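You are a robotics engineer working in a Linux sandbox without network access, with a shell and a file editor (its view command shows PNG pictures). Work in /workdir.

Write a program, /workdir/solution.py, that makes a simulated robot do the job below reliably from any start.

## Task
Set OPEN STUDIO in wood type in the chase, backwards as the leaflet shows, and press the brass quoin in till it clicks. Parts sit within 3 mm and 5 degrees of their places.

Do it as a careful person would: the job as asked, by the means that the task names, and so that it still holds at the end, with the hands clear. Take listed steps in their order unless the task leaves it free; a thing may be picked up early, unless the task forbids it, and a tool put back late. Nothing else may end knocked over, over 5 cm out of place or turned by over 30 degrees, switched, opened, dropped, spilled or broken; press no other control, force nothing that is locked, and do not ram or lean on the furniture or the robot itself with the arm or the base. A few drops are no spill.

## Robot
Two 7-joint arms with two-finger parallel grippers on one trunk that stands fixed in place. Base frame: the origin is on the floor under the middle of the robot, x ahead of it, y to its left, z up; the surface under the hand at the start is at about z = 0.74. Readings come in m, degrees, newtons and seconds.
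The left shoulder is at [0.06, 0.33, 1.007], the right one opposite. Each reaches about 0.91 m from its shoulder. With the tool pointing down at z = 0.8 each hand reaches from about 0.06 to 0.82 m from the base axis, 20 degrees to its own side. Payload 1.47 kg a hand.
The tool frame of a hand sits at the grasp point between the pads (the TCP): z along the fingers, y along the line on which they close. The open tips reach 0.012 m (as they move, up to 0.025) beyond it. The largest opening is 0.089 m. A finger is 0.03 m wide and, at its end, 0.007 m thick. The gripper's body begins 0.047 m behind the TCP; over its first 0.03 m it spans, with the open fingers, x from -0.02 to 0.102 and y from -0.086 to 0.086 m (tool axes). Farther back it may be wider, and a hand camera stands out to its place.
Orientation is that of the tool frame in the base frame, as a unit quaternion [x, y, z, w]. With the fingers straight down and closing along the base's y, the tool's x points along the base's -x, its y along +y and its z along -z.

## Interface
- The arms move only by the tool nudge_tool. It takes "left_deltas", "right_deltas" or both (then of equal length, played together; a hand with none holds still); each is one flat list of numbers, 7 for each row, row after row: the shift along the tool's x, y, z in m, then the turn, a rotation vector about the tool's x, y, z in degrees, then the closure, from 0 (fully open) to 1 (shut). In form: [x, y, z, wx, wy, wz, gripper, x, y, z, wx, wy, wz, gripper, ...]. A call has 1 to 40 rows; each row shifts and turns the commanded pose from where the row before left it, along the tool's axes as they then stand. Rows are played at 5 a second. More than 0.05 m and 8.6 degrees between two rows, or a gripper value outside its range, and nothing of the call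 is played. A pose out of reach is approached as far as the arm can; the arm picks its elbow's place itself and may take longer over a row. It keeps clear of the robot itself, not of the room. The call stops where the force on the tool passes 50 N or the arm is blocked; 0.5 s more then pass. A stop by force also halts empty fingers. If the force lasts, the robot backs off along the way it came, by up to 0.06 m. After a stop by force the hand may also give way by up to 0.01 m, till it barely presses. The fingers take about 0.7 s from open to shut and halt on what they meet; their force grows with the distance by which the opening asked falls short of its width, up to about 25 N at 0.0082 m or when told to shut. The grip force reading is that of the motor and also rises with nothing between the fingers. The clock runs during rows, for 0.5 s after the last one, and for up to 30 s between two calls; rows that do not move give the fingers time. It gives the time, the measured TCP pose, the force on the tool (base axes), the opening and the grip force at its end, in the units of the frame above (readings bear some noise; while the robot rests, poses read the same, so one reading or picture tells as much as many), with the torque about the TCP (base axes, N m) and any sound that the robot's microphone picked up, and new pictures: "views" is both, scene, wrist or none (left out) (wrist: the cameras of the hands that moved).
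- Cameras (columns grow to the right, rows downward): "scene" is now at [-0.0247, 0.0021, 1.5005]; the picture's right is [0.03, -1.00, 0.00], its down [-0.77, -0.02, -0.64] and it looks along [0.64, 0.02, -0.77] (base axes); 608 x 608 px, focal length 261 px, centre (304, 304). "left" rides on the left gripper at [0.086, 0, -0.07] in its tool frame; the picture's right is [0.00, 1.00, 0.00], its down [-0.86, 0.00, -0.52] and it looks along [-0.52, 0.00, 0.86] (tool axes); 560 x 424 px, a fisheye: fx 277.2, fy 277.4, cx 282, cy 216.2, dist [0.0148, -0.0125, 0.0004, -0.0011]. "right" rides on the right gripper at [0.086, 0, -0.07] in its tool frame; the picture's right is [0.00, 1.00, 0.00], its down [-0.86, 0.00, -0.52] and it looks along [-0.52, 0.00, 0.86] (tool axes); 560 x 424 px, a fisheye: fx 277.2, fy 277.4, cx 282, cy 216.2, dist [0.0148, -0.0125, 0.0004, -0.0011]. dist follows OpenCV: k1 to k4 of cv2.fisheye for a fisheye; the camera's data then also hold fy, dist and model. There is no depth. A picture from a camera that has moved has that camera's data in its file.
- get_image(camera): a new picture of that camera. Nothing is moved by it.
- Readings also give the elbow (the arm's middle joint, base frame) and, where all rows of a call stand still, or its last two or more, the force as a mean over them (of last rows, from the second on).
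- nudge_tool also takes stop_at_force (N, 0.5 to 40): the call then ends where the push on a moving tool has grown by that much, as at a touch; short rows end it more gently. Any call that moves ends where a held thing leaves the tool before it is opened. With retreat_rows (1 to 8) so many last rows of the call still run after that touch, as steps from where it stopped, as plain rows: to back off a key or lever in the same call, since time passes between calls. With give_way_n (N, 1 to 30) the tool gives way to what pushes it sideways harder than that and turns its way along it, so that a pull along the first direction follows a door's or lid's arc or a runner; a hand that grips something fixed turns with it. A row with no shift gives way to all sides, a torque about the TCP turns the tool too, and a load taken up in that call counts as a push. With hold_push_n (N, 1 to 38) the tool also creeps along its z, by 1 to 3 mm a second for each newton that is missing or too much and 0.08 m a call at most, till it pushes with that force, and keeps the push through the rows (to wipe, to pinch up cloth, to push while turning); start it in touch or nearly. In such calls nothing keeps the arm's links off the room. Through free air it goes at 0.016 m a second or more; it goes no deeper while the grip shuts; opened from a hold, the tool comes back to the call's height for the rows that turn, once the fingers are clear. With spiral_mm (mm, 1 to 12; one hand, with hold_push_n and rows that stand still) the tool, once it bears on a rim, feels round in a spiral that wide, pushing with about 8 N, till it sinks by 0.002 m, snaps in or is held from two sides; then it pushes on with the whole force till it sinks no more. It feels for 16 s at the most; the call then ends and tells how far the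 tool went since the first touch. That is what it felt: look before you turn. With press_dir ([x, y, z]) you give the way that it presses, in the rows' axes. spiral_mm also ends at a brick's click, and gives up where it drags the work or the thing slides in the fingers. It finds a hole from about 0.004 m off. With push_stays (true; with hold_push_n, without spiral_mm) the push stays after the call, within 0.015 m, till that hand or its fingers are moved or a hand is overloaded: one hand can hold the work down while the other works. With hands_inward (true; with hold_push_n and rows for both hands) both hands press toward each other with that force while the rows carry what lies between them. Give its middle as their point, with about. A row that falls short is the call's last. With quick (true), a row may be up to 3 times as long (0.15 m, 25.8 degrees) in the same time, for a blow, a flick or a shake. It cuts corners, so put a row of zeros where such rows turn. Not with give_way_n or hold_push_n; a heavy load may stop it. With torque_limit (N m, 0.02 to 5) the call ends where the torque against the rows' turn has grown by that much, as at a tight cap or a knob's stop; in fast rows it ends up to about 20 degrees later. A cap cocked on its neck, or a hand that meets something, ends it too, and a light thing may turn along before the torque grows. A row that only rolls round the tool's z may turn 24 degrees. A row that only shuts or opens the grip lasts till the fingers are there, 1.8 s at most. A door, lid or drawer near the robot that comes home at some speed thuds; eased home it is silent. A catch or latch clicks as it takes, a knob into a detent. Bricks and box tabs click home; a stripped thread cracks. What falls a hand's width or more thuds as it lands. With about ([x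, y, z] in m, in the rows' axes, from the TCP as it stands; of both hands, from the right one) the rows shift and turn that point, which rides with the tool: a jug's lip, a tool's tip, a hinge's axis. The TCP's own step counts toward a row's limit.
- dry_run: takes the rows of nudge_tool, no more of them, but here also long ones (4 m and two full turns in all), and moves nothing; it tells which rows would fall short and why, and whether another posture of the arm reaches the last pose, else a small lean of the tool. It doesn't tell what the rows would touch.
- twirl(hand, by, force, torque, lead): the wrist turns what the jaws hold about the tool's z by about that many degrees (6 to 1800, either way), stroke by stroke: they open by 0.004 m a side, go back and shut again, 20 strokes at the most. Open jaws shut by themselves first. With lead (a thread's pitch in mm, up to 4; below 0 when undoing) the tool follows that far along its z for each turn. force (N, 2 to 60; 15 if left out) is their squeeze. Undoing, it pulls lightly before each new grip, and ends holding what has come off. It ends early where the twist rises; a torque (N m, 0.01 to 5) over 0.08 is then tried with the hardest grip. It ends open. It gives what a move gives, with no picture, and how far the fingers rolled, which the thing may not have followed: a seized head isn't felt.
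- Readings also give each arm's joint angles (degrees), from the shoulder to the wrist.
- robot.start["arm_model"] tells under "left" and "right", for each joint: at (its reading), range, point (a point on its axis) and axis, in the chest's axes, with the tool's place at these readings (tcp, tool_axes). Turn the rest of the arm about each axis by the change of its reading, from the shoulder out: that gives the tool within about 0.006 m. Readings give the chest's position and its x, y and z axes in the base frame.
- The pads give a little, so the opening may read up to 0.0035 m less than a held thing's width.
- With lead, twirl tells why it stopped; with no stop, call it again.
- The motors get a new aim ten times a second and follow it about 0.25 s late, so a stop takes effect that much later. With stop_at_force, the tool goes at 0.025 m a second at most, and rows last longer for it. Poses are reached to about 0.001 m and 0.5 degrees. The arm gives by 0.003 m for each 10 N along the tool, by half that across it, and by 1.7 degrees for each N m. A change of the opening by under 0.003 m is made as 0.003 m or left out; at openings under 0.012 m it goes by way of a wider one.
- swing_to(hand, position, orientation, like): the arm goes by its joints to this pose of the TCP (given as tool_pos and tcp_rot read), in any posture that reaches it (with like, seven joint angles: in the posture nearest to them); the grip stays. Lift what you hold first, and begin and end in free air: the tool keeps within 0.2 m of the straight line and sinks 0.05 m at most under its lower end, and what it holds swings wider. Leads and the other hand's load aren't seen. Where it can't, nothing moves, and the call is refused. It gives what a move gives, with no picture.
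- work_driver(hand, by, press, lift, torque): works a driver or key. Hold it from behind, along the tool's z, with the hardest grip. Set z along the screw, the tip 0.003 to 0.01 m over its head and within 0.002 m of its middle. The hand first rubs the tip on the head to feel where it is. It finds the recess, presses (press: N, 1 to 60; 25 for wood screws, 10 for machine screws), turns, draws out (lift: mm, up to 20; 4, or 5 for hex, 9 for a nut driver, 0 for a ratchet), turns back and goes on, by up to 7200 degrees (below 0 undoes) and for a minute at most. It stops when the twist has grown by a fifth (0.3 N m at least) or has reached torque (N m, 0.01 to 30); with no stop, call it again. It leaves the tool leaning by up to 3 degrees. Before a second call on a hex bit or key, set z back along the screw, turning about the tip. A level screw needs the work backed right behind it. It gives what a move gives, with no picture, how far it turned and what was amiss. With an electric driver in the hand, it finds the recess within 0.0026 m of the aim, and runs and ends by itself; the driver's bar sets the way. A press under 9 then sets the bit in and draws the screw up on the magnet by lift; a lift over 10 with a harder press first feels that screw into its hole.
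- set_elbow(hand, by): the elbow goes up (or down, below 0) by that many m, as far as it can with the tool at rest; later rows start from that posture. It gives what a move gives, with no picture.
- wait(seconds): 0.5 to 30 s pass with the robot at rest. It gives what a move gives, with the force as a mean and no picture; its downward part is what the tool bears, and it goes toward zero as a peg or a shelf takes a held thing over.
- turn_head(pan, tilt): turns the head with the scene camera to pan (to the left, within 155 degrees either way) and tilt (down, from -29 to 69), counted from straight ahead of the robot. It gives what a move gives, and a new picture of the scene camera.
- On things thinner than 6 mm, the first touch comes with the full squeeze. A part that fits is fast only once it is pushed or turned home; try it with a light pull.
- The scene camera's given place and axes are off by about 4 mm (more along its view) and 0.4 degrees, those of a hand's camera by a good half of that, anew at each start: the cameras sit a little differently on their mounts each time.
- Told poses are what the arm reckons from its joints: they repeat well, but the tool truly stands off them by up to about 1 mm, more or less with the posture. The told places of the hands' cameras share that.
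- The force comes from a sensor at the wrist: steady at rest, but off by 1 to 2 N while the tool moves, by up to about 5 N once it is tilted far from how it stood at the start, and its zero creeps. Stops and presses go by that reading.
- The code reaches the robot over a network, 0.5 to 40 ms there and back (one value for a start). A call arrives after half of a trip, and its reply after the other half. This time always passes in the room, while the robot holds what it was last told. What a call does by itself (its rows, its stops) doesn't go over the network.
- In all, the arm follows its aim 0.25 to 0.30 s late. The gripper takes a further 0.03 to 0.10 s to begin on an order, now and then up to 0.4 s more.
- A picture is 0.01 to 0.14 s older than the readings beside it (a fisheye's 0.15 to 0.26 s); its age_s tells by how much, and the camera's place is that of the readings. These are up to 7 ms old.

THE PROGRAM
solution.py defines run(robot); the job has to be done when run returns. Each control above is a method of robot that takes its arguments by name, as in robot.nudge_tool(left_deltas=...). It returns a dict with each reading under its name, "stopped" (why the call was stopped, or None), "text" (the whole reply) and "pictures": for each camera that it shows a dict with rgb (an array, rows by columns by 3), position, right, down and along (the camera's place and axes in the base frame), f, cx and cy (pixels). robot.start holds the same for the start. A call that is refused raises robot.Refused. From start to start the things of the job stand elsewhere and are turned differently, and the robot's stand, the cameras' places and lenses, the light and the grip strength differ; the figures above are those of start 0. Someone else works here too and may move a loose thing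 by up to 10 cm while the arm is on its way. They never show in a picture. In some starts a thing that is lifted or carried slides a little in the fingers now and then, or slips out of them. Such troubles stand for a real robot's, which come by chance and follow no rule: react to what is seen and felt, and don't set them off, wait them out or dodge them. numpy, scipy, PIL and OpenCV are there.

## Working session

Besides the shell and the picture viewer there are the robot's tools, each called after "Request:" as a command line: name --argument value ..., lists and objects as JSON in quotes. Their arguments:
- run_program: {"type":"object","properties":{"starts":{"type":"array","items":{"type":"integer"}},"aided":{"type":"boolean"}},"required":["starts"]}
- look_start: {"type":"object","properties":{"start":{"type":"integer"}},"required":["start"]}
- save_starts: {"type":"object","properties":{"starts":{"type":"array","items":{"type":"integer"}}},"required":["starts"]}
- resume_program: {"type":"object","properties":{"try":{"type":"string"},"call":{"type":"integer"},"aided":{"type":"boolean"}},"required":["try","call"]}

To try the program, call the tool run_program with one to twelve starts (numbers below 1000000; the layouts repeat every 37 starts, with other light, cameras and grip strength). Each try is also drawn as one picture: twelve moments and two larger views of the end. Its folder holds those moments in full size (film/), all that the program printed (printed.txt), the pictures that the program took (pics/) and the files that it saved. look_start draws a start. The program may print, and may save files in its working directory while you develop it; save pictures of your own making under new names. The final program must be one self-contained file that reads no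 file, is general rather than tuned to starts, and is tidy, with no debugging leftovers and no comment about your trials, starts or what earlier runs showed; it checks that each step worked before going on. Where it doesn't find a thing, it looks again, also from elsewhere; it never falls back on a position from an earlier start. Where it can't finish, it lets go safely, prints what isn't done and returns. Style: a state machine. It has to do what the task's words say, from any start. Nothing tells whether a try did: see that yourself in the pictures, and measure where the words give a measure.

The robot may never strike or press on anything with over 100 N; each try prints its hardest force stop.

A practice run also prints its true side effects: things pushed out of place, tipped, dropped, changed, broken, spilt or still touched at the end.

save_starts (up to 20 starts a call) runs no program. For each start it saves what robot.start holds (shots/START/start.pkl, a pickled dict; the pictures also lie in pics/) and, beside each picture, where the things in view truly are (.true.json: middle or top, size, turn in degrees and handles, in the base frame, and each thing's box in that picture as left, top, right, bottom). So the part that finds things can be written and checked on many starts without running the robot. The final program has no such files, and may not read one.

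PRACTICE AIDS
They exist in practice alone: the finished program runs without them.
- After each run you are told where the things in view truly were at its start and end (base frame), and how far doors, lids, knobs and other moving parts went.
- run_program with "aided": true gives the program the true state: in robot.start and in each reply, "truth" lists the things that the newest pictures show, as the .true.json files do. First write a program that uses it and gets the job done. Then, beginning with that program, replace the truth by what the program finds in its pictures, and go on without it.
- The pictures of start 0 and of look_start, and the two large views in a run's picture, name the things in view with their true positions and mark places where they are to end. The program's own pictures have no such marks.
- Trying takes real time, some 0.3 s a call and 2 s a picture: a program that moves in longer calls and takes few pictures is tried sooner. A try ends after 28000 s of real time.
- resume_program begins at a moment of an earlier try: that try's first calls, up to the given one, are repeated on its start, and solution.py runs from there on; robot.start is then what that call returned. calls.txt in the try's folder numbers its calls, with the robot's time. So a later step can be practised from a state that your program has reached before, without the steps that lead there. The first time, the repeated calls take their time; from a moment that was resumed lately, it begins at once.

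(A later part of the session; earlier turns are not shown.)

```bash
cd /workdir && cat src/e_bench.py
```

```text
# ------------------------------------------------------ what is on the bench

CHASE_OUTER = np.array([191, 166]) * MM
CHASE_INNER = np.array([159, 134]) * MM
CHASE_FLOOR, CHASE_WALL = 4 * MM, 10 * MM
BOARD_SIZE = np.array([0.8, 0.3, 0.012])
LEAFLET_SIZE, LEAFLET_LEAN = np.array([0.42, 0.30]), 18
STOCK = dict(O=2, P=1, E=1, N=1, S=1, T=1, U=1, D=1, I=1, spacer=2, stick=2, quoin=1)
SAME_BOTH_WAYS = ('O', 'N', 'S', 'I', 'spacer', 'stick', 'quoin')
FAMILIES = (((DARK, PALE), tuple(LETTER_WIDTHS)), ((RED,), ('spacer', 'stick')), ((BRASS,), ('quoin',)))
FACES_UP = [np.eye(3), turn((0, 1, 0), 90), turn((0, 1, 0), -90),
            turn((1, 0, 0), 90), turn((1, 0, 0), -90), turn((0, 1, 0), 180)]


def slab_shape(size, low, high, spacing):
    shape = Shape((*size, high - low))
    shape.add_box((*-size / 2, low), (*size / 2, high), spacing)
    return shape


CHASE = slab_shape(CHASE_OUTER, -CHASE_FLOOR, CHASE_WALL - 1.1 * MM, 2 * MM)      # its rim is bevelled
BOARD = slab_shape(BOARD_SIZE[:2], -BOARD_SIZE[2], 0, 5 * MM)


def find_slab(scene, size, z):
    """Where a dark, level rectangle lies in a picture of the head's camera, and how well it matches."""
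    step, rim = 4 * MM, 0.03
    grid = np.stack(np.meshgrid(np.arange(0.1, 1.25, step), np.arange(-0.9, 0.9, step), [z], indexing='ij'), -1)[:, :, 0]
    colour = colour_of(sample(scene.rgb.astype(np.float32), scene.project(grid)))
    tone = (colour @ (0.5, 1, 1) if size[0] < 0.3 else colour[..., 0]).astype(np.float32)
    best = (-1, None)
    for yaw in range(-120, -59, 3):
        axes = turn(UP, yaw)[:2, :2]
        reach = np.ceil(np.abs(axes) @ (size / 2 + rim) / step).astype(int)
        cells = np.stack(np.meshgrid(*[np.arange(-n, n + 1) * step for n in reach], indexing='ij'), -1)
        outside = (np.abs(cells @ axes) - size / 2).max(-1)
        match = np.nan_to_num(cv2.matchTemplate(tone, (outside > 0).astype(np.float32), cv2.TM_CCOEFF_NORMED,
                                                mask=(outside < rim).astype(np.float32)), posinf=0)
        peak = np.unravel_index(match.argmax(), match.shape)
        if match[peak] > best[0]:
            best = (match[peak], Pose(grid[tuple(peak + reach)], turn(UP, yaw)))
    return best


def box_distance(points, box):
    """How far points lie outside a box (pose, half size); below 0 inside."""
    beyond = np.abs(box[0].to_local(points)) - box[1]
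    return np.linalg.norm(np.maximum(beyond, 0), axis=-1) + np.minimum(beyond.max(-1), 0)


def levelled(R):
    """The nearest axes of which one stands straight up."""
    k = np.abs(R[2]).argmax()
    axis = R[:, k] * np.sign(R[2, k])
    return turn(np.cross(axis, UP), angle_between(axis, UP)) @ R


def slant(R):
    """The angle by which a block is off lying on one of its faces."""
    return np.degrees(np.arccos(min(np.abs(R[2]).max(), 1)))


def colour_evidence(shape, places, axes, pictures, boxes=()):
    """For many poses: the area (mm2) whose colour speaks for the shape less that against, and all its area."""
    evidence, area, views = np.zeros((3, len(places)))
    points = places[:, None] + shape.spot @ axes.transpose(0, 2, 1)
    for picture in pictures:
        sight = np.einsum('ki,kij->kj', unit(picture.camera.p - places), axes)
        weight = np.maximum(sight @ shape.normal.T, 0) * shape.area
        which, spot = np.nonzero(weight)
        weight, seen = weight[which, spot], points[which, spot]
        u, v = np.clip(np.round(picture.project(seen)), 0, np.array(picture.clear.shape[::-1]) - 1).astype(int).T
        clear = picture.clear[v, u] * ~hidden(seen, picture.camera.p, boxes)
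        evidence += np.bincount(which, weight * clear * picture.votes[shape.material[spot], v, u], len(places))
        shown = np.bincount(which, weight * clear, len(places))
        area += shown
        views += shown / np.bincount(which, weight, len(places))
    views = np.maximum(views, 0.7)
    return evidence / views, area / views


class Part:
    """One piece of type or furniture, and where it was last seen."""

    def __init__(self, kind, pose):
        self.kind, self.shape, self.pose = kind, SHAPES[kind], pose
        if kind not in LETTER_WIDTHS and pose.tilt > 90:
            self.pose = Pose(pose.p, pose.R @ turn((1, 0, 0), 180))
        self.colour = self.edges = self.evidence = 0.0
        self.views = []

    @property
    def box(self):
        return self.pose, self.shape.half

    @property
    def merit(self):
        doubt = 0.7 if self.kind == 'quoin' and self.pose.tilt > 45 else 1      # its slit shows only lengthwise
        return doubt * self.evidence * self.edges ** 2

    @property
    def confirmed(self):
        return self.colour > 0.25 and self.edges > 0.45

    def judge(self, pictures, boxes=()):
        """Note how well pictures bear the pose out."""
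        evidence, area = colour_evidence(self.shape, self.pose.p[None], self.pose.R[None], pictures, boxes)
        self.evidence, self.colour = max(evidence[0], 0), evidence[0] / max(area[0], 100)
        self.edges = edge_support(self.shape, self.pose, pictures, boxes)[0]
        self.views = pictures
        return self


class Bench:
    """What is known of the work: chase (middle of its floor), board (middle of its top), leaflet and parts."""

    def __init__(self, chase, board):
        self.chase, self.board = chase, board
        self.leaflet = board @ Pose((0, BOARD_SIZE[1] / 2 + 0.02, -BOARD_SIZE[2]))
        self.loose, self.in_forme, self.survey = [], [], []
        self.random = np.random.default_rng(0)

    @property
    def table_z(self):
        return self.board.p[2] - BOARD_SIZE[2]

    def off_board(self, points):
        return (np.abs(self.board.to_local(points)[..., :2]) - BOARD_SIZE[:2] / 2).max(-1)

    def off_chase(self, points, size=CHASE_OUTER):
        return (np.abs(self.chase.to_local(points)[..., :2]) - size / 2).max(-1)

    def ground_under(self, points):
        return np.select([self.off_chase(points, CHASE_INNER + 0.004) < 0, self.off_chase(points) < 0,
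                          self.off_board(points) < 0],
                         [self.chase.p[2], self.chase.p[2] + CHASE_WALL, self.board.p[2]], self.table_z)

    def chase_boxes(self):
        outer, inner, boxes = CHASE_OUTER / 2, CHASE_INNER / 2, []
        wall, z = (outer - inner) / 2, CHASE_WALL / 2
        for s in (-1, 1):
            boxes += [((s * (inner[0] + wall[0]), 0, z), (wall[0], outer[1], z)),
                      ((0, s * (inner[1] + wall[1]), z), (outer[0], wall[1], z))]
        return [(self.chase @ Pose(middle), np.array(half)) for middle, half in boxes]

    def board_box(self):
        return self.board @ Pose((0, 0, -BOARD_SIZE[2] / 2)), BOARD_SIZE / 2

    def leaflet_box(self):
        half = np.array([LEAFLET_SIZE[0] / 2 + 0.04, 0.05, LEAFLET_SIZE[1] / 2])
        return self.leaflet @ Pose((0, 0, 0), turn((1, 0, 0), -LEAFLET_LEAN)) @ Pose((0, *half[1:])), half

    def boxes_near(self, point, but=None, within=0.07):
        """The things that may hide what lies at a point."""
        boxes = [part.box for part in self.loose + self.in_forme if part is not but]
        return [box for box in boxes + self.chase_boxes() + [self.board_box()] if box_distance(point, box) < within]

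    # ---- the fixed things

    def read_colours(self, picture):
        """Give a picture its votes for each material, with the board and the table as the standard."""
        uv = np.stack(np.meshgrid(*[np.arange(0, n, 6) for n in picture.clear.shape[::-1]]), -1).reshape(-1, 2)
        points = picture.on_level(uv, self.board.p[2])
        off = self.off_board(points)
        plain = (picture.shows(uv) & (self.off_chase(points) > 0.025) & (np.abs(off) > 0.015) & (off < 0.15)
                 & (self.board.to_local(points)[:, 1] < BOARD_SIZE[1] / 2))
        values = colour_of(sample(picture.smooth, uv)) - np.outer(off > 0, TABLE_COLOUR)
        picture.take_standard(np.median(values[plain] if plain.sum() > 30 else values, axis=0))

    def measure_fixed_things(self, pictures):
        """Fit chase, board and leaflet; tells whether the first two were seen."""
        coarse = (15, 12, 8, 5, 3, 2, 1.5, 1, 1)
        chase = fit(CHASE, self.chase, pictures, (0.03, 0.03, 0.002, 0.01, 0.01, 5), coarse)
        board = Pose((*self.board.p[:2], chase.p[2] - CHASE_FLOOR), self.board.R)
        board = fit(BOARD, board, pictures, LEVEL, coarse)
        self.chase, self.board = chase, board
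        for picture in pictures:
            self.read_colours(picture)
        self.measure_leaflet(pictures)
        self.survey = pictures
        return min(edge_support(CHASE, chase, pictures)[0], edge_support(BOARD, board, pictures)[0]) > 0.3

    def measure_leaflet(self, pictures):
        """Find the leaflet's foot: where white paper begins behind the board, on the left and on the right."""
        depths = BOARD_SIZE[1] / 2 + np.arange(0.012, 0.15, 0.002)
        feet = []
        for side in (-1, 1):
            grid = np.stack(np.meshgrid(side * np.linspace(0.03, 0.17, 30), depths, [-BOARD_SIZE[2]]), -1)[:, :, 0]
            points = self.board.to_world(grid)
            white, seen = np.zeros((2, len(depths)))
            for picture in pictures:
                uv = picture.project(points)
                shown = picture.shows(uv) & (np.linalg.norm(points - picture.camera.p, axis=-1) < 0.36)
                white += np.sum(shown & (sample(picture.warmth, uv) < -0.4), 1)
                seen += shown.sum(1)
            feet.append(depths[np.argmax(white > 0.4 * seen + 2)])
        yaw = np.clip(np.degrees((feet[1] - feet[0]) / 0.2), -3, 3)
        self.leaflet = self.board @ Pose((0, min(np.mean(feet), min(feet) + 0.005), -BOARD_SIZE[2]), turn(UP, yaw))

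    def is_bare(self, spot, radius):
        """Whether the last survey showed bare table or board all round a spot."""
        points = spot + radius * np.vstack([turn(UP, np.arange(0, 360, 20)) @ (r, 0, 0) for r in (0.35, 0.7, 1)])
        best = np.zeros(len(points))
        for picture in self.survey:
            if np.linalg.norm(picture.camera.p - spot) < 0.42:
                uv = picture.project(points)
                best = np.maximum(best, picture.shows(uv) * sample(picture.bare, uv))
        return np.mean(best > 0.5) > 0.93

    # ---- the loose parts

    def views_of(self, shape, pose, pictures, least=0.45):
        """The pictures that show a part best, the best first."""
        points = pose.to_world(shape.edge[::7])
        share = np.array([picture.shows(picture.project(points)).mean() for picture in pictures])
        distance = np.array([np.linalg.norm(picture.camera.p - pose.p) for picture in pictures])
        order = np.argsort(distance / (share + 0.01))
        return [pictures[k] for k in order[:4] if share[k] > least and distance[k] < 0.42]

    def laid_flat(self, shape, pose, eye):
        """The pose moved along the line of sight till it lies flat on the ground."""
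        R = levelled(pose.R)
        z = self.ground_under(pose.p) + np.abs(R[2]) @ shape.half
        return Pose(eye + (pose.p - eye) * (z - eye[2]) / (pose.p[2] - eye[2]), R)

    def could_rest(self, part):
        """Whether a slanting part has a step or another part to lean on."""
        points = part.pose.to_world(part.shape.edge)
        ground = self.ground_under(points)
        if any(box_distance(points, other.box).min() < 3 * MM for other in self.loose + self.in_forme
               if np.linalg.norm(other.pose.p - part.pose.p) > 0.012):
            return True
        return np.ptp(ground) > 3 * MM and abs(np.min(points[:, 2] - ground)) < 5 * MM

    def settle(self, kind, pose, pictures, boxes, reaches=(3, 2, 1.5, 1, 1)):
        """The part that the pictures show near a pose: lying flat, unless they clearly say otherwise."""
        shape = SHAPES[kind]
        free = Part(kind, fit(shape, pose, pictures, FREE, reaches, boxes)).judge(pictures, boxes)
        free.evidence *= 0.9 if self.could_rest(free) else 0.6
        flats = [self.laid_flat(shape, start, pictures[0].camera.p) for start in (free.pose, pose)]
        if np.linalg.norm(flats[0].p - flats[1].p) < 1.5 * MM:
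            del flats[1]
        flat = max((Part(kind, fit(shape, start, pictures, LEVEL, reaches[1:], boxes)).judge(pictures, boxes)
                    for start in flats), key=lambda part: part.merit)
        near = slant(free.pose.R) < 2.5 and np.linalg.norm(free.pose.p - flat.pose.p) < 2.5 * MM
        return flat if flat.merit > (0.7 if near else 1) * free.merit else free

    def unexplained_patches(self, picture, materials):
        """Patches of a picture in a part's colours where no known thing is: (rank, pixel) for each."""
        mask = ((picture.shares[list(materials)].sum(0) > 0.55) * picture.clear).astype(np.uint8)
        if PALE in materials:
            mask = cv2.morphologyEx(mask, cv2.MORPH_CLOSE, np.ones((3, 3), np.uint8))
        known = [part.box for part in self.loose + self.in_forme]
        if DARK in materials:
            iron = self.hull_mask(picture, [(self.chase, np.append(CHASE_OUTER / 2, CHASE_WALL))])
            mask[(iron > 0) & (picture.shares[PALE] < 0.4)] = 0
        mask[self.hull_mask(picture, known) > 0] = 0
        count, labels, stats, middles = cv2.connectedComponentsWithStats(
            cv2.morphologyEx(mask, cv2.MORPH_OPEN, np.ones((3, 3), np.uint8)))
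        cut = set(np.unique(labels[cv2.erode(picture.clear, np.ones((5, 5))) == 0]))
        patches = []
        for k in range(1, count):
            place = picture.on_level(middles[k], self.board.p[2] + 0.01)
            distance = np.linalg.norm(place - picture.camera.p)
            area = stats[k, cv2.CC_STAT_AREA] * (distance / MM / picture.focal[0]) ** 2
            if (distance > 0.40 or not 200 < area < 9000 or self.off_board(place) > 0.2
                    or self.board.to_local(place)[1] > BOARD_SIZE[1] / 2 + 0.1
                    or hidden(place[None], picture.camera.p, [self.leaflet_box()])[0]
                    or picture.shares[materials[-1]][labels == k].mean() < 0.2):
                continue
            patches.append((distance + 0.2 * (k in cut), middles[k]))
        return patches

    @staticmethod
    def hull_mask(picture, boxes):
        mask = np.zeros(picture.clear.shape, np.uint8)
        for pose, half in boxes:
            corners = CORNERS * (half + 2 * MM)
            outline = np.vstack([np.linspace(a, b, 5) for a, b in itertools.combinations(corners, 2)])
            cv2.fillConvexPoly(mask, cv2.convexHull(np.round(picture.project(pose.to_world(outline))).astype(np.int32)), 1)
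        return mask

    def likely_axes(self, kind, place):
        """Ways a part may lie at a place: on any face, or tipped over an edge of the board."""
        faces = FACES_UP if kind in LETTER_WIDTHS else FACES_UP[:2] + FACES_UP[3:4] * (kind != 'stick')
        yaws = turn(UP, np.arange(0, 360 if kind in LETTER_WIDTHS else 180, 4 if kind == 'stick' else 10))
        axes = [yaws @ face for face in faces]
        local = self.board.to_local(place)
        for k in (0, 1):
            if abs(abs(local[k]) - BOARD_SIZE[k] / 2) < 0.04:
                hinge = np.cross(UP, self.board.R[:, k]) * np.sign(local[k])
                axes += [turn(hinge, tip) @ yaws for tip in ((7,) if kind == 'stick' else (18, 30))]
        return np.concatenate(axes)

    def identify(self, picture, pixel, kinds, pictures):
        """The part that best explains a patch of a picture, if any does."""
        place = picture.on_level(pixel, self.board.p[2] + 0.008)
        boxes = self.boxes_near(place, within=0.04)
        views = [picture] + [view for view in self.views_of(SHAPES['O'], Pose(place), pictures) if view is not picture][:2]
        guesses = []
        for kind in kinds:
            shape, axes = SHAPES[kind], self.likely_axes(kind, place)
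            above = np.abs(axes[:, 2]) @ shape.half
            flat = np.abs(axes[:, 2]).max(1) > 0.999
            for ground in {float(self.ground_under(place + shift)) for shift in 0.012 * CORNERS}:
                places = picture.on_level(pixel, (np.where(flat, ground, self.table_z) + above)[:, None])
                evidence = colour_evidence(shape, places, axes, views[:1])[0]
                guesses += [(evidence[k], kind, Pose(places[k], axes[k])) for k in self.distinct_best(evidence, axes)]
        guesses = sorted(guesses, key=lambda guess: -guess[0])[:14]
        guesses = [self.climb(kind, pose, views) for _, kind, pose in guesses]
        guesses = sorted(guesses, key=lambda guess: -guess[0])[:6]
        parts = []
        for evidence, kind, pose in guesses:
            views = self.views_of(SHAPES[kind], pose, pictures)
            if views and evidence > max(100, 0.6 * guesses[0][0]):
                parts.append(self.settle(kind, pose, views, boxes))
        if not parts:
            return None
        part = self.best_reading(max(parts, key=lambda part: part.merit), boxes)
        return part if part.confirmed else None

    def best_reading(self, part, boxes):
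        """The part, or what else might lie in its place: another letter, or the block on another face."""
        pose, views = part.pose, part.views
        if part.kind not in LETTER_WIDTHS:
            long_axis = np.eye(3)[part.shape.half.argmax()]
            others = [(part.kind, pose @ Pose((0, 0, 0), turn(long_axis, 90)))]
        else:
            others = [(kind, pose @ Pose((0, 0, 0), turn(UP, yaw))) for kind in LETTER_WIDTHS
                      for yaw in (0, 180)[:1 if kind in SAME_BOTH_WAYS else 2]]
            others = sorted(others, key=lambda other: -Part(*other).judge(views, boxes).evidence)[:4]
        return max([part] + [self.settle(*other, views, boxes) for other in others], key=lambda part: part.merit)

    @staticmethod
    def distinct_best(evidence, axes, count=3):
        chosen = []
        for k in np.argsort(-evidence)[:60]:
            if len(chosen) < count and all(np.sum(axes[k] * axes[j]) < 2.5 for j in chosen):
                chosen.append(k)
        return chosen

    def climb(self, kind, pose, pictures):
        """Improve a rough pose by its colours, in a random search that narrows."""
        shape, place, axes = SHAPES[kind], pose.p, pose.R
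        spin = np.radians(6) * min(1, 0.03 / shape.half.max())
        for width in (1.3, 1.1, 0.9, 0.7, 0.5, 0.3):
            steps = self.random.normal(size=(40, 6)) * width * (self.random.random((40, 6)) < 0.6)
            steps[0] = 0
            places = place + (steps[:, :3] * (1.5 * MM + 0.1 * shape.half)) @ axes.T * (1, 1, 0.6)
            turned = Rotation.from_rotvec(steps[:, 3:] * spin * (0.5, 0.5, 1)).as_matrix() @ axes
            evidence = colour_evidence(shape, places, turned, pictures)[0]
            best = evidence.argmax()
            place, axes = places[best], turned[best]
        return evidence[best], kind, Pose(place, axes)

    def discover(self, pictures):
        """Add the parts that the pictures show and that aren't known yet."""
        for materials, kinds in FAMILIES:
            tried = []
            while True:
                patches = [(rank, k, pixel) for k, picture in enumerate(pictures)
                           for rank, pixel in self.unexplained_patches(picture, materials)
                           if not any(j == k and np.linalg.norm(pixel - old) < 4 for j, old in tried)]
                for _, k, pixel in sorted(patches, key=lambda patch: patch[0]):
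                    tried.append((k, pixel))
                    part = self.identify(pictures[k], pixel, kinds, pictures)
                    if part and all(box_distance(part.pose.p, other.box) > 0 for other in self.loose + self.in_forme):
                        self.loose.append(part)
                        break
                else:
                    break

    def forget_missing(self, pictures):
        """Drop the loose parts that new pictures should show and don't."""
        for part in list(self.loose):
            views = [view for view in self.views_of(part.shape, part.pose, pictures, least=0.7)
                     if np.linalg.norm(view.camera.p - part.pose.p) < 0.33]
            boxes = self.boxes_near(part.pose.p, but=part)
            if views and Part(part.kind, part.pose).judge(views, boxes).colour < -0.1:
                self.loose.remove(part)

    def look_closer(self, part, picture):
        """Measure a loose part anew in a close picture. Gives the part as now known, or None if it's gone."""
        self.loose.remove(part)
        boxes = self.boxes_near(part.pose.p)
        seen = self.best_reading(self.settle(part.kind, part.pose, [picture], boxes), boxes)
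        if slant(seen.pose.R) > 1 and np.linalg.norm(seen.pose.p - part.pose.p) < 5 * MM:
            together = self.settle(seen.kind, seen.pose, [picture] + part.views[:3], boxes)
            if Part(together.kind, together.pose).judge([picture], boxes).edges > 0.8 * seen.edges:
                seen = together
        if seen.colour < 0.4 or seen.edges < 0.5:
            return None
        self.loose.append(seen)
        return seen

    def follow_chase(self, picture, boxes=()):
        """Measure the chase anew, since it may slide; what is set in it goes along. Tells whether it was seen."""
        boxes = [part.box for part in self.in_forme + self.loose] + list(boxes)
        for reaches in ((2.5, 1.5, 1, 1), (10, 7, 5, 3, 2, 1, 1)):
            chase = fit(CHASE, self.chase, [picture], (0.005, 0.005, 1e-5, 0.01, 0.01, 2), reaches, boxes)
            support, count = edge_support(CHASE, chase, [picture], boxes)
            if support > 0.5 and count > 60:
                self.move_chase(chase)
                return True
        return False

    def move_chase(self, chase):
        for part in self.in_forme:
            part.pose = chase @ self.chase.inverse() @ part.pose
        self.chase = chase


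def find_in_hand(kind, expected, picture):
    """The held part, which may have slid and turned between the pads."""
    shape, axes = SHAPES[kind], picture.tool.R
    slides = np.array(list(itertools.product(np.arange(-9, 10, 3) * MM, np.arange(-3, 13, 3) * MM, range(-32, 33, 8))))
    slides[:, 2] *= min(1, 0.03 / shape.half.max())
    places = expected.p + slides[:, :2] @ axes[:, ::2].T
    turned = turn(axes[:, 1], slides[:, 2]) @ expected.R
    evidence = colour_evidence(shape, places, turned, [picture])[0]
    starts = [expected] + [Pose(places[k], turned[k]) for k in np.argsort(-evidence)[:3]]
    parts = [Part(kind, fit(shape, start, [picture], (0.01, 3e-4, 0.01, 1, 20, 1), (2.5, 2, 1.5, 1, 0.7), axes=axes))
             .judge([picture]) for start in starts]
    parts[0].evidence *= 1.1
    return max(parts, key=lambda part: part.merit)
```

```bash
cd /workdir && cat src/f_arm.py src/g_plan.py
```

```text
# ---------------------------------------------------------------- the arms

FINGERS_DOWN = np.diag([-1.0, 1.0, -1.0])
LONGEST_STRETCH = 0.634
CAMERA_MOUNT = Pose((0.0856, 0, -0.069), turn((0, 1, 0), -31.15) @ turn(UP, 90))


def tool_axes(yaw, lean=0.0, roll=0.0):
    """Tool axes; yaw is where its camera looks, and lean tips the fingers that way."""
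    return Rotation.from_euler('ZYX', [yaw, -lean, roll], degrees=True).as_matrix() @ FINGERS_DOWN


def tool_angles(R):
    return Rotation.from_matrix(R @ FINGERS_DOWN).as_euler('ZYX', degrees=True) * (1, -1, 1)


def hand_boxes(inner, outer):
    """Middles and half sizes (tool frame) of boxes round the hand, as its fingers go between two openings."""
    tip, y = tip_reach(inner), outer / 2
    spans = [((-0.017, -y - 0.03, -0.047), (0.017, y + 0.03, tip - PAD_LENGTH)),
             ((-0.025, -0.091, -0.077), (0.107, 0.091, -0.042)),
             ((-0.048, -0.080, -0.150), (0.120, 0.080, -0.077)),
             ((-0.055, -0.055, -0.300), (0.055, 0.055, -0.150))]
    for s in (-1, 1):
        spans += [((-FINGER_WIDTH / 2, s * inner / 2, tip - PAD_LENGTH), (FINGER_WIDTH / 2, s * (y + FINGER_TIP), tip)),
                  ((-0.009, s * inner / 2, tip - PAD_LENGTH), (0.009, s * (y + FINGER_BACK), tip - 6 * MM))]
    low, high = np.array(spans).transpose(1, 0, 2)
    return (low + high) / 2, np.abs(high - low) / 2


def clearance(places, axes, hand, boxes):
    """For many poses of the tool, at least how far the hand's boxes stay from the given ones."""
    middles, halves = hand
    least = np.full(len(places), np.inf)
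    for pose, half in boxes:
        relative = axes.transpose(0, 2, 1) @ pose.R
        apart = np.einsum('ni,nij->nj', pose.p - places, axes)[:, None] - middles
        by_hand = np.abs(apart) - halves - (np.abs(relative) @ half)[:, None]
        by_box = np.abs(apart @ relative) - half - halves @ np.abs(relative)
        least = np.minimum(least, np.maximum(by_hand, by_box).max(2).min(1))
    return least


def lowest(places, axes, hand):
    """The height of the hand's lowest point."""
    middles, halves = hand
    return places[..., 2] + (axes[..., 2, :] @ middles.T - np.abs(axes[..., 2, :]) @ halves.T).min(-1)


def stacked(poses):
    return np.array([pose.p for pose in poses]), np.array([pose.R for pose in poses])


def line(start, end, step):
    """Poses from start (left out) to end, no more than a step or 4 degrees apart."""
    spin = Rotation.from_matrix(end.R @ start.R.T).as_rotvec()
    count = int(max(np.linalg.norm(end.p - start.p) / step, np.degrees(np.linalg.norm(spin)) / 4)) + 1
    return [Pose(start.p + t * (end.p - start.p), Rotation.from_rotvec(t * spin).as_matrix() @ start.R)
            for t in np.arange(1, count + 1) / count]


class Arm:
    """One arm: its readings, what it can reach, and its moves."""

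    def __init__(self, robot, name):
        self.robot, self.name = robot, name
        self.side = 1 if name == 'left' else -1
        self.shoulder = np.array(robot.start['chest position']) + (0.06, 0.33 * self.side, 0)
        place = self.shoulder + (0.30, 0.12 * self.side, 0.043)
        self.rest = Pose(place, tool_axes(self.bearing(place) + 60 * self.side))
        self.mount = CAMERA_MOUNT
        self.closure = 0.0
        self.read(robot.start)

    def read(self, reply):
        self.reply = reply
        self.pose = Pose(reply[self.name + '_tool_pos'], Rotation.from_quat(reply[self.name + '_tcp_rot']).as_matrix())
        self.gap = reply[self.name + '_finger_gap']
        self.roll = reply[self.name + '_joint angles'][6]

    def bearing(self, place):
        return np.degrees(np.arctan2(place[1] - self.shoulder[1], place[0] - self.shoulder[0]))

    def stretch(self, places, axes):
        """The distance from shoulder to wrist, and the angle that the last joint has left to its stop."""
        back = np.einsum('...i,...ij->...j', self.shoulder - places, axes) + (0, 0, 0.247)
        across = np.hypot(back[..., 0], back[..., 1])
        return np.hypot(back[..., 2], across - 0.076), np.degrees(np.arccos(back[..., 0] / across))

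    def strain(self, places, axes):
        """A cost for holding the tool at poses; infinite beyond reach."""
        stretch, spare = self.stretch(places, axes)
        cost = 25 * np.maximum(stretch - 0.59, 0) + 10 * np.maximum(0.26 - stretch, 0) + 0.03 * np.maximum(35 - spare, 0)
        return np.where((stretch < LONGEST_STRETCH) & (stretch > 0.17) & (spare > 14), cost, np.inf)

    def angles_at(self, pose):
        """The tool's angles, with the yaw counted as the last joint has to turn for it."""
        angles, bearing = tool_angles(pose.R), self.bearing(pose.p)
        if pose is self.pose:
            angles[0] += 360 * round((bearing + self.side * (self.roll + 180) - angles[0]) / 360)
        else:
            angles[0] = bearing + self.side * (self.side * (angles[0] - bearing) % 360)
        return angles

    def route(self, start, end, hand, floor, wall):
        """Poses from start to end that keep the hand above a floor and off a box, turning nearer in if need be."""
        first, last = self.angles_at(start), self.angles_at(end)
        routes = []
        for pull in (0, 0.04, 0.08, 0.13, 0.2):
            inward = [p - pull * unit((p - self.shoulder) * (1, 0.4, 0)) for p in (start.p, end.p)]
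            stops = [(start.p, first), (inward[0], first), (inward[1], last), (end.p, last)]
            poses = []
            for (p, a), (q, b) in zip(stops, stops[1:]):
                count = int(np.ceil(max(np.linalg.norm(q - p) / 0.04, np.abs(b - a).sum() / 8) - 1e-6))
                poses += [Pose(p + t * (q - p), tool_axes(*(a + t * (b - a)))) for t in np.arange(1, count + 1) / count]
            poses = [pose.shifted(UP * max(0, floor - lowest(pose.p, pose.R, hand))) for pose in poses[:-1]] + [end]
            places, axes = stacked(poses)
            fault = (max(min(0.02, clearance(*stacked([start, end]), hand, [wall]).min() - 0.002)
                         - clearance(places, axes, hand, [wall]).min(), 0)
                     + max(self.stretch(places, axes)[0].max() - LONGEST_STRETCH - 0.002, 0))
            routes.append((fault, pull, poses))
            if fault == 0:
                break
        return min(routes, key=lambda route: route[:2])[2]

    def rows(self, poses, split=True):
        """The rows that take the tool from where it is through the poses."""
        rows, here = [], self.pose
        for pose in poses:
            far = np.linalg.norm(pose.p - here.p) > 0.049 or np.trace(here.R.T @ pose.R) < 2.979
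            for there in line(here, pose, 0.04) if far and split else [pose]:
                spin = Rotation.from_matrix(here.R.T @ there.R).as_rotvec(degrees=True)
                rows.append([float(v) for v in (*here.to_local(there.p), *spin, self.closure)])
                here = there
        return rows

    def can_follow(self, poses):
        """Whether the robot reckons that the arm can go through the poses."""
        every = -(-len(poses) // 38)
        rows = self.rows(poses[every - 1:-1:every] + poses[-1:], split=False)
        try:
            return 'fall short' not in self.robot.dry_run(**{self.name + '_deltas': sum(rows, [])})['text']
        except self.robot.Refused:
            return True

    def follow(self, poses, opening=None, look=False, **options):
        """Go through the poses. Tells whether the move ran to its end."""
        if opening is not None:
            self.closure = float(np.clip(1 - opening / FULL_GAP, 0, 1))
        if look:
            before = poses[-2] if len(poses) > 1 else self.pose
            poses = poses[:-1] + [Pose(0.25 * before.p + 0.75 * poses[-1].p, poses[-1].R)] + poses[-1:] * 3
        rows = self.rows(poses)
        while rows:
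            now, rows = rows[:40], rows[40:]
            self.read(self.robot.nudge_tool(**{self.name + '_deltas': sum(now, [])},
                                            views='wrist' if look and not rows else 'none', **options))
            if self.reply['stopped']:
                return False
        return True

    def set_fingers(self, opening):
        self.closure = float(np.clip(1 - opening / FULL_GAP, 0, 1))
        self.read(self.robot.nudge_tool(**{self.name + '_deltas': [0.0] * 6 + [self.closure]}, views='none'))

    def feel(self, shift, step, force):
        """Shift the tool in short rows till it meets something. Tells whether it did."""
        return not self.follow(line(self.pose, self.pose.shifted(shift), step), stop_at_force=force)

    def swing_to_rest(self):
        """Go to the resting place with the elbow up, whatever the posture was."""
        self.read(self.robot.swing_to(hand=self.name, position=self.rest.p.tolist(),
                                      orientation=Rotation.from_matrix(self.rest.R).as_quat().tolist(),
                                      like=[-self.side * float(self.bearing(self.rest.p)), -30, 0, 130, 0, 70, -120]))

    def picture(self, gap=None):
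        """The picture that came with the last move."""
        if self.name not in self.reply.get('pictures', {}):
            self.follow([self.pose], look=True)
        return HandPicture(self.reply['pictures'][self.name], self.pose, gap or self.gap, self.mount)


# ---------------------------------------------------------------- planning

RIGHT, AHEAD = np.eye(3)[:2]
OVER_WALL = CHASE_WALL + 1.5 * MM


class Slot:
    """A part's place in the chase when all is pushed up to the far right corner.

    The part is lowered a little off its place and slid home by feel: the ways
    in early while its foot is still above the wall, those in late at the end.
    """

    def __init__(self, kind, x, y, early, late, longest_drop):
        self.kind, self.early, self.late, self.longest_drop = kind, early, late, longest_drop
        self.place = np.array([x, y, SHAPES[kind].half[2]])
        self.part = None


def forme():
    """The slots in the leaflet's order. Type reads from right to left."""
    slots, y = [], CHASE_INNER[1] / 2
    for row in (('spacer', *'OPEN', 'spacer'), 'STUDIO'):
        x = CHASE_INNER[0] / 2
        for k, kind in enumerate(row):
            half = SHAPES[kind].half
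            early, late = ([RIGHT], [AHEAD]) if k == len(row) - 1 else ([], [RIGHT, AHEAD])
            slots.append(Slot(kind, x - half[0], y - half[1], early, late, 7 * MM))
            x -= 2 * half[0]
        y -= 2 * half[1] + SHAPES['stick'].half[1]
        slots.append(Slot('stick', 0, y, [], [AHEAD], 12.5 * MM))
        y -= SHAPES['stick'].half[1]
    return slots + [Slot('quoin', 0, y - SHAPES['quoin'].half[1], [AHEAD], [], 5.5 * MM)]


@functools.lru_cache(None)
def grips(kind, closing):
    """Ways to hold a part across one of its axes: the tool's places and axes in the part's frame, and a cost."""
    shape = SHAPES[kind]
    across, other = np.eye(3)[closing], np.eye(3)[1 - closing]
    side, top, foot = shape.half[1 - closing], shape.half[2] - shape.relief, -shape.half[2]
    offsets = np.arange(-5, 6) * 8 * MM if kind == 'stick' else np.arange(-9, 10) * 2 * MM
    angle, offset, height = (v.ravel() for v in np.meshgrid(
        np.arange(-180, 180, 7.5), offsets, np.arange(top - 1 * MM, foot, -1.5 * MM)))
    down = turn(across, angle) @ -UP
    edge = np.cross(across, down)
    tips = np.outer(offset, other) + np.outer(height, UP)
    x, z = (v.ravel() * MM for v in np.meshgrid(np.arange(-14, 15, 2), np.arange(0.5, 14)))
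    aside, up = ((tips @ way)[:, None] + np.outer(edge @ way, x) - np.outer(down @ way, z) for way in (other, UP))
    touching = (np.abs(aside) < side) & (up > foot) & (up < top)
    bite = 2 * touching.sum(1) / (min(FINGER_WIDTH, 2 * side) / MM)
    lopsided = np.abs((aside * touching).sum(1)) / np.maximum(touching.sum(1), 1) / MM
    cost = 0.35 * np.maximum(9 - bite, 0) + 0.03 * np.abs(bite - 10) + 0.02 * lopsided + 0.01 * np.abs(offset) / MM
    keep = bite > 4.2
    places = (tips - tip_reach(2 * shape.half[closing]) * down)[keep]
    axes = np.stack([edge, np.broadcast_to(across, edge.shape), down], -1)[keep]
    return np.vstack([places] * 2), np.vstack([axes, axes * (-1, -1, 1)]), np.tile(cost[keep], 2)


def carried(pose, places, axes):
    """Tool poses in the world, from poses in a part's frame."""
    return pose.to_world(places), pose.R @ axes


def lean_of(axes):
    return np.degrees(np.arccos(np.clip(-axes[..., 2, 2], -1, 1)))


class Plan:
    """One pick: the arm, its pose in the part's frame, the fingers' opening, and where the part goes."""

    def __init__(self, cost, arm, part, grip, opening, rest=None):
        self.cost, self.arm, self.part, self.grip, self.opening = cost, arm, part, grip, opening
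        self.width = 2 * np.abs(grip.R[:, 1]) @ part.shape.half
        self.rest = rest            # None: into its slot. Else the pose in which it's laid down on the way.

    @property
    def pick(self):
        return self.part.pose @ self.grip

    @property
    def hover(self):
        return self.pick @ Pose((0, 0, -0.06))


class Planner:
    """Chooses arm and grip so that the hand reaches and touches nothing but the part."""

    RELEASE = 6 * MM

    def __init__(self, bench, arms):
        self.bench, self.arms = bench, arms

    def obstacles(self, near, but=None):
        bench = self.bench
        leaflet, half = bench.leaflet_box()
        boxes = [part.box for part in bench.loose + bench.in_forme if part is not but] + bench.chase_boxes()
        boxes = [box for box in boxes if box_distance(near, box) < 0.22]
        return boxes + [bench.board_box(), (leaflet, half + 5 * MM),
                        (Pose((0, 0, bench.table_z - 1)), np.array([5, 5, 1]))]

    def reach_cost(self, arm, places, axes, rise=0.045):
        return np.maximum(arm.strain(places, axes), arm.strain(places + rise * UP, axes)) + 0.03 * lean_of(axes)

    def pick_costs(self, arm, part, width, places, axes, cost):
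        """Add what it costs to take a part by these grips. Gives the costs and the fingers' openings."""
        places, axes = carried(part.pose, places, axes)
        hover = places - 0.06 * axes[:, :, 2]
        cost = np.where(lean_of(axes) < 62, cost + np.maximum(self.reach_cost(arm, places, axes),
                                                              arm.strain(hover, axes)), np.inf)
        fit_for = np.flatnonzero(np.isfinite(cost))
        boxes = self.obstacles(part.pose.p, but=part)
        extra, opening = np.full(len(cost), np.inf), np.zeros(len(cost))
        for spare, penalty in ((14 * MM, 0), (7 * MM, 0.8)):
            room = clearance(places[fit_for], axes[fit_for], hand_boxes(width, width + spare), boxes)
            price = np.where(room > 1 * MM, penalty + 0.6 * np.maximum(3.5 - room / MM, 0), np.inf)
            better = fit_for[price < extra[fit_for]]
            extra[better], opening[better] = price[price < extra[fit_for]], width + spare
            fit_for = fit_for[price > 0.8]
        return cost + extra, opening

    def drops(self, slot, target, places, axes, longest):
        """For each grip, the least height above the floor at which the part can be let go in its slot."""
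        width = 2 * SHAPES[slot.kind].half[1]
        hand = hand_boxes(width, width + self.RELEASE)
        boxes = [box for box in self.obstacles(target.p) if box_distance(target.p, box) < 0.14]
        places, axes = carried(target, places, axes)
        drop, waiting = np.full(len(places), np.inf), np.arange(len(places))
        for height in np.linspace(0.8 * MM, longest, 10):
            for way in (0 * UP, -sum(slot.early + slot.late) * 3 * MM):
                room = clearance(places[waiting] + self.bench.chase.R @ way + height * UP, axes[waiting], hand, boxes)
                free = room > 1.4 * MM if not way.any() else free & (room > 1.4 * MM)
            drop[waiting[free]] = height
            waiting = waiting[~free]
        return drop

    def targets(self, slot):
        """The part's pose in its slot; two if it looks the same either way round."""
        return [self.bench.chase @ Pose(slot.place, turn(UP, yaw))
                for yaw in ((0, 180) if slot.kind in SAME_BOTH_WAYS else (0,))]

    def set_costs(self, arm, slot, target, places, axes):
        return self.reach_cost(arm, *carried(target, places, axes), rise=0.035)

    def direct(self, part, slot):
        """Plans that take a part straight to its slot, the best first."""
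        places, axes, cost = grips(part.kind, 1)
        upright = lean_of(axes) < 40
        places, axes, cost = places[upright], axes[upright], cost[upright]
        plans = []
        for arm in self.arms if part.pose.tilt < 50 else ():
            pick, opening = self.pick_costs(arm, part, 2 * part.shape.half[1], places, axes, cost)
            for target in self.targets(slot):
                total = pick + self.set_costs(arm, slot, target, places, axes)
                chosen = np.flatnonzero(total < min(total.min() + 6, 99))
                drop = self.drops(slot, target, places[chosen], axes[chosen], slot.longest_drop)
                total = total[chosen] + 0.2 * drop / MM - 0.15 * slot.longest_drop / MM
                for flip in (-1, 1):
                    some = np.flatnonzero(np.isfinite(total) & (axes[chosen, 1, 1] * flip > 0))
                    if len(some):
                        k = chosen[some[total[some].argmin()]]
                        plan = Plan(total[some].min(), arm, part, Pose(places[k], axes[k]), opening[k])
                        plan.target = target
                        plans.append(plan)
        return sorted(plans, key=lambda plan: plan.cost)

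    def free_spots(self, part, slot):
        """Level spots with room for a part, and a cost for how hard it is to take it on to its slot from there."""
        bench, radius = self.bench, np.linalg.norm(part.shape.half[:2])
        grid = np.stack(np.meshgrid(np.arange(-0.36, 0.37, 0.03), np.arange(-0.33, 0.1, 0.03), [0]), -1).reshape(-1, 3)
        spots = bench.board.to_world(grid)
        spots[:, 2] = bench.ground_under(spots)
        room = np.minimum(np.abs(bench.off_board(spots)) + 0.02, bench.off_chase(spots)) - radius
        for other in bench.loose:
            if other is not part:
                room = np.minimum(room, box_distance(spots, other.box) - radius)
        spots, room = spots[room > 0.03], room[room > 0.03]
        keep = np.array([bench.is_bare(spot, radius + 0.02) for spot in spots], bool)
        spots, room = spots[keep], room[keep]
        target = bench.chase.to_world(slot.place)
        costs = []
        for arm in self.arms:
            there, here = (arm.stretch(p + 0.07 * UP, FINGERS_DOWN)[0] for p in (target, spots))
            costs.append(30 * max(there - 0.6, 0) + 30 * np.maximum(here - 0.55, 0) + 20 * np.maximum(0.3 - here, 0))
        cost = np.min(costs, 0)
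        return spots, cost - cost.min(initial=99) + 25 * np.maximum(0.06 - room, 0)

    def rests(self, arm, part, grip, roll, spots, spot_costs):
        """The best pose in which to lay a held part down, rolled so far about the closing line: (cost, pose)."""
        closing = np.abs(grip.R[:, 1]).argmax()
        width = 2 * part.shape.half[closing]
        turned = turn(UP, np.arange(0, 360, 20)) @ turn(np.eye(3)[closing], roll)
        height = np.abs(turned[0, 2]) @ part.shape.half + 0.7 * MM
        which, way = (v.ravel() for v in np.meshgrid(np.arange(len(spots)), np.arange(len(turned))))
        places, axes = spots[which] + height * UP + turned[way] @ grip.p, turned[way] @ grip.R
        now = part.pose.R @ grip.R
        cost = (spot_costs[which] + self.reach_cost(arm, places, axes) + 2 * np.linalg.norm(places - part.pose.p, axis=1)
                + 0.1 * (3 - np.einsum('nij,ij->n', axes, now)))
        for k in np.argsort(cost)[:60]:
            if np.isfinite(cost[k]) and clearance(places[[k]], axes[[k]], hand_boxes(width, width + 0.014),
                                                  self.obstacles(places[k], but=part))[0] > 2 * MM:
                return cost[k], Pose(spots[which[k]] + height * UP, turned[way[k]])
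        return np.inf, None

    def rolls(self, part, closing):
        """Rolls about the closing line with which a part may be laid down, and a cost for what it then needs."""
        up = part.pose.R[2]
        rolls = []
        if abs(up[closing]) < 0.7:
            for roll in (0, 10, -10, 20, -20):
                rolls.append((roll, 0.05 * abs(roll)))
            if up[2] < 0.7:
                rolls += [(side * roll, (3 if up[2] < -0.7 else 9) + 0.05 * (roll - 90) + 2 * (closing == 0))
                          for side in (-1, 1) for roll in (90, 100, 110)]
            if up[2] < -0.7:
                rolls.append((180, 12))
        return rolls

    def by_stages(self, part, slot):
        """Plans that lay a part down where it's easier to take, and face up if it can be done; the best first."""
        spots, spot_costs = self.free_spots(part, slot)
        plans = []
        for closing, arm in itertools.product((1,) if part.kind == 'stick' else (0, 1), self.arms):
            places, axes, cost = grips(part.kind, closing)
            width = 2 * part.shape.half[closing]
            rolls = self.rolls(part, closing)
            if not rolls or not len(spots):
                continue
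            pick, opening = self.pick_costs(arm, part, width, places, axes, cost)
            options = []
            for roll, roll_cost in rolls:
                R = turn(np.eye(3)[closing], roll)
                laid = carried(Pose(UP * (np.abs(R[2]) @ part.shape.half), R), places, axes)
                fine = (lowest(*laid, hand_boxes(width, width + 0.014)) > 2.5 * MM) & (lean_of(laid[1]) < 62)
                total = np.where(fine, pick + roll_cost, np.inf)
                for flip in (-1, 1):
                    ranked = np.where(axes[:, closing, 1] * flip > 0, total + 0.03 * lean_of(laid[1]), np.inf)
                    k = ranked.argmin()
                    options.append((ranked[k], total[k], k, roll))
            for rank, total, k, roll in sorted(options)[:4]:
                if np.isfinite(rank):
                    grip = Pose(places[k], axes[k])
                    extra, rest = self.rests(arm, part, grip, roll, spots, spot_costs)
                    if rest is not None:
                        plans.append(Plan(total + extra + 5, arm, part, grip, opening[k], rest))
        return sorted(plans, key=lambda plan: plan.cost)

    def plans(self, parts, slot):
        """All plans for filling a slot with one of the parts, the best first."""
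        plans = [plan for part in parts for plan in self.direct(part, slot)]
        if min((plan.cost for plan in plans), default=np.inf) > 5:
            plans += [plan for part in parts for plan in self.by_stages(part, slot)]
        return sorted(plans, key=lambda plan: plan.cost)
```

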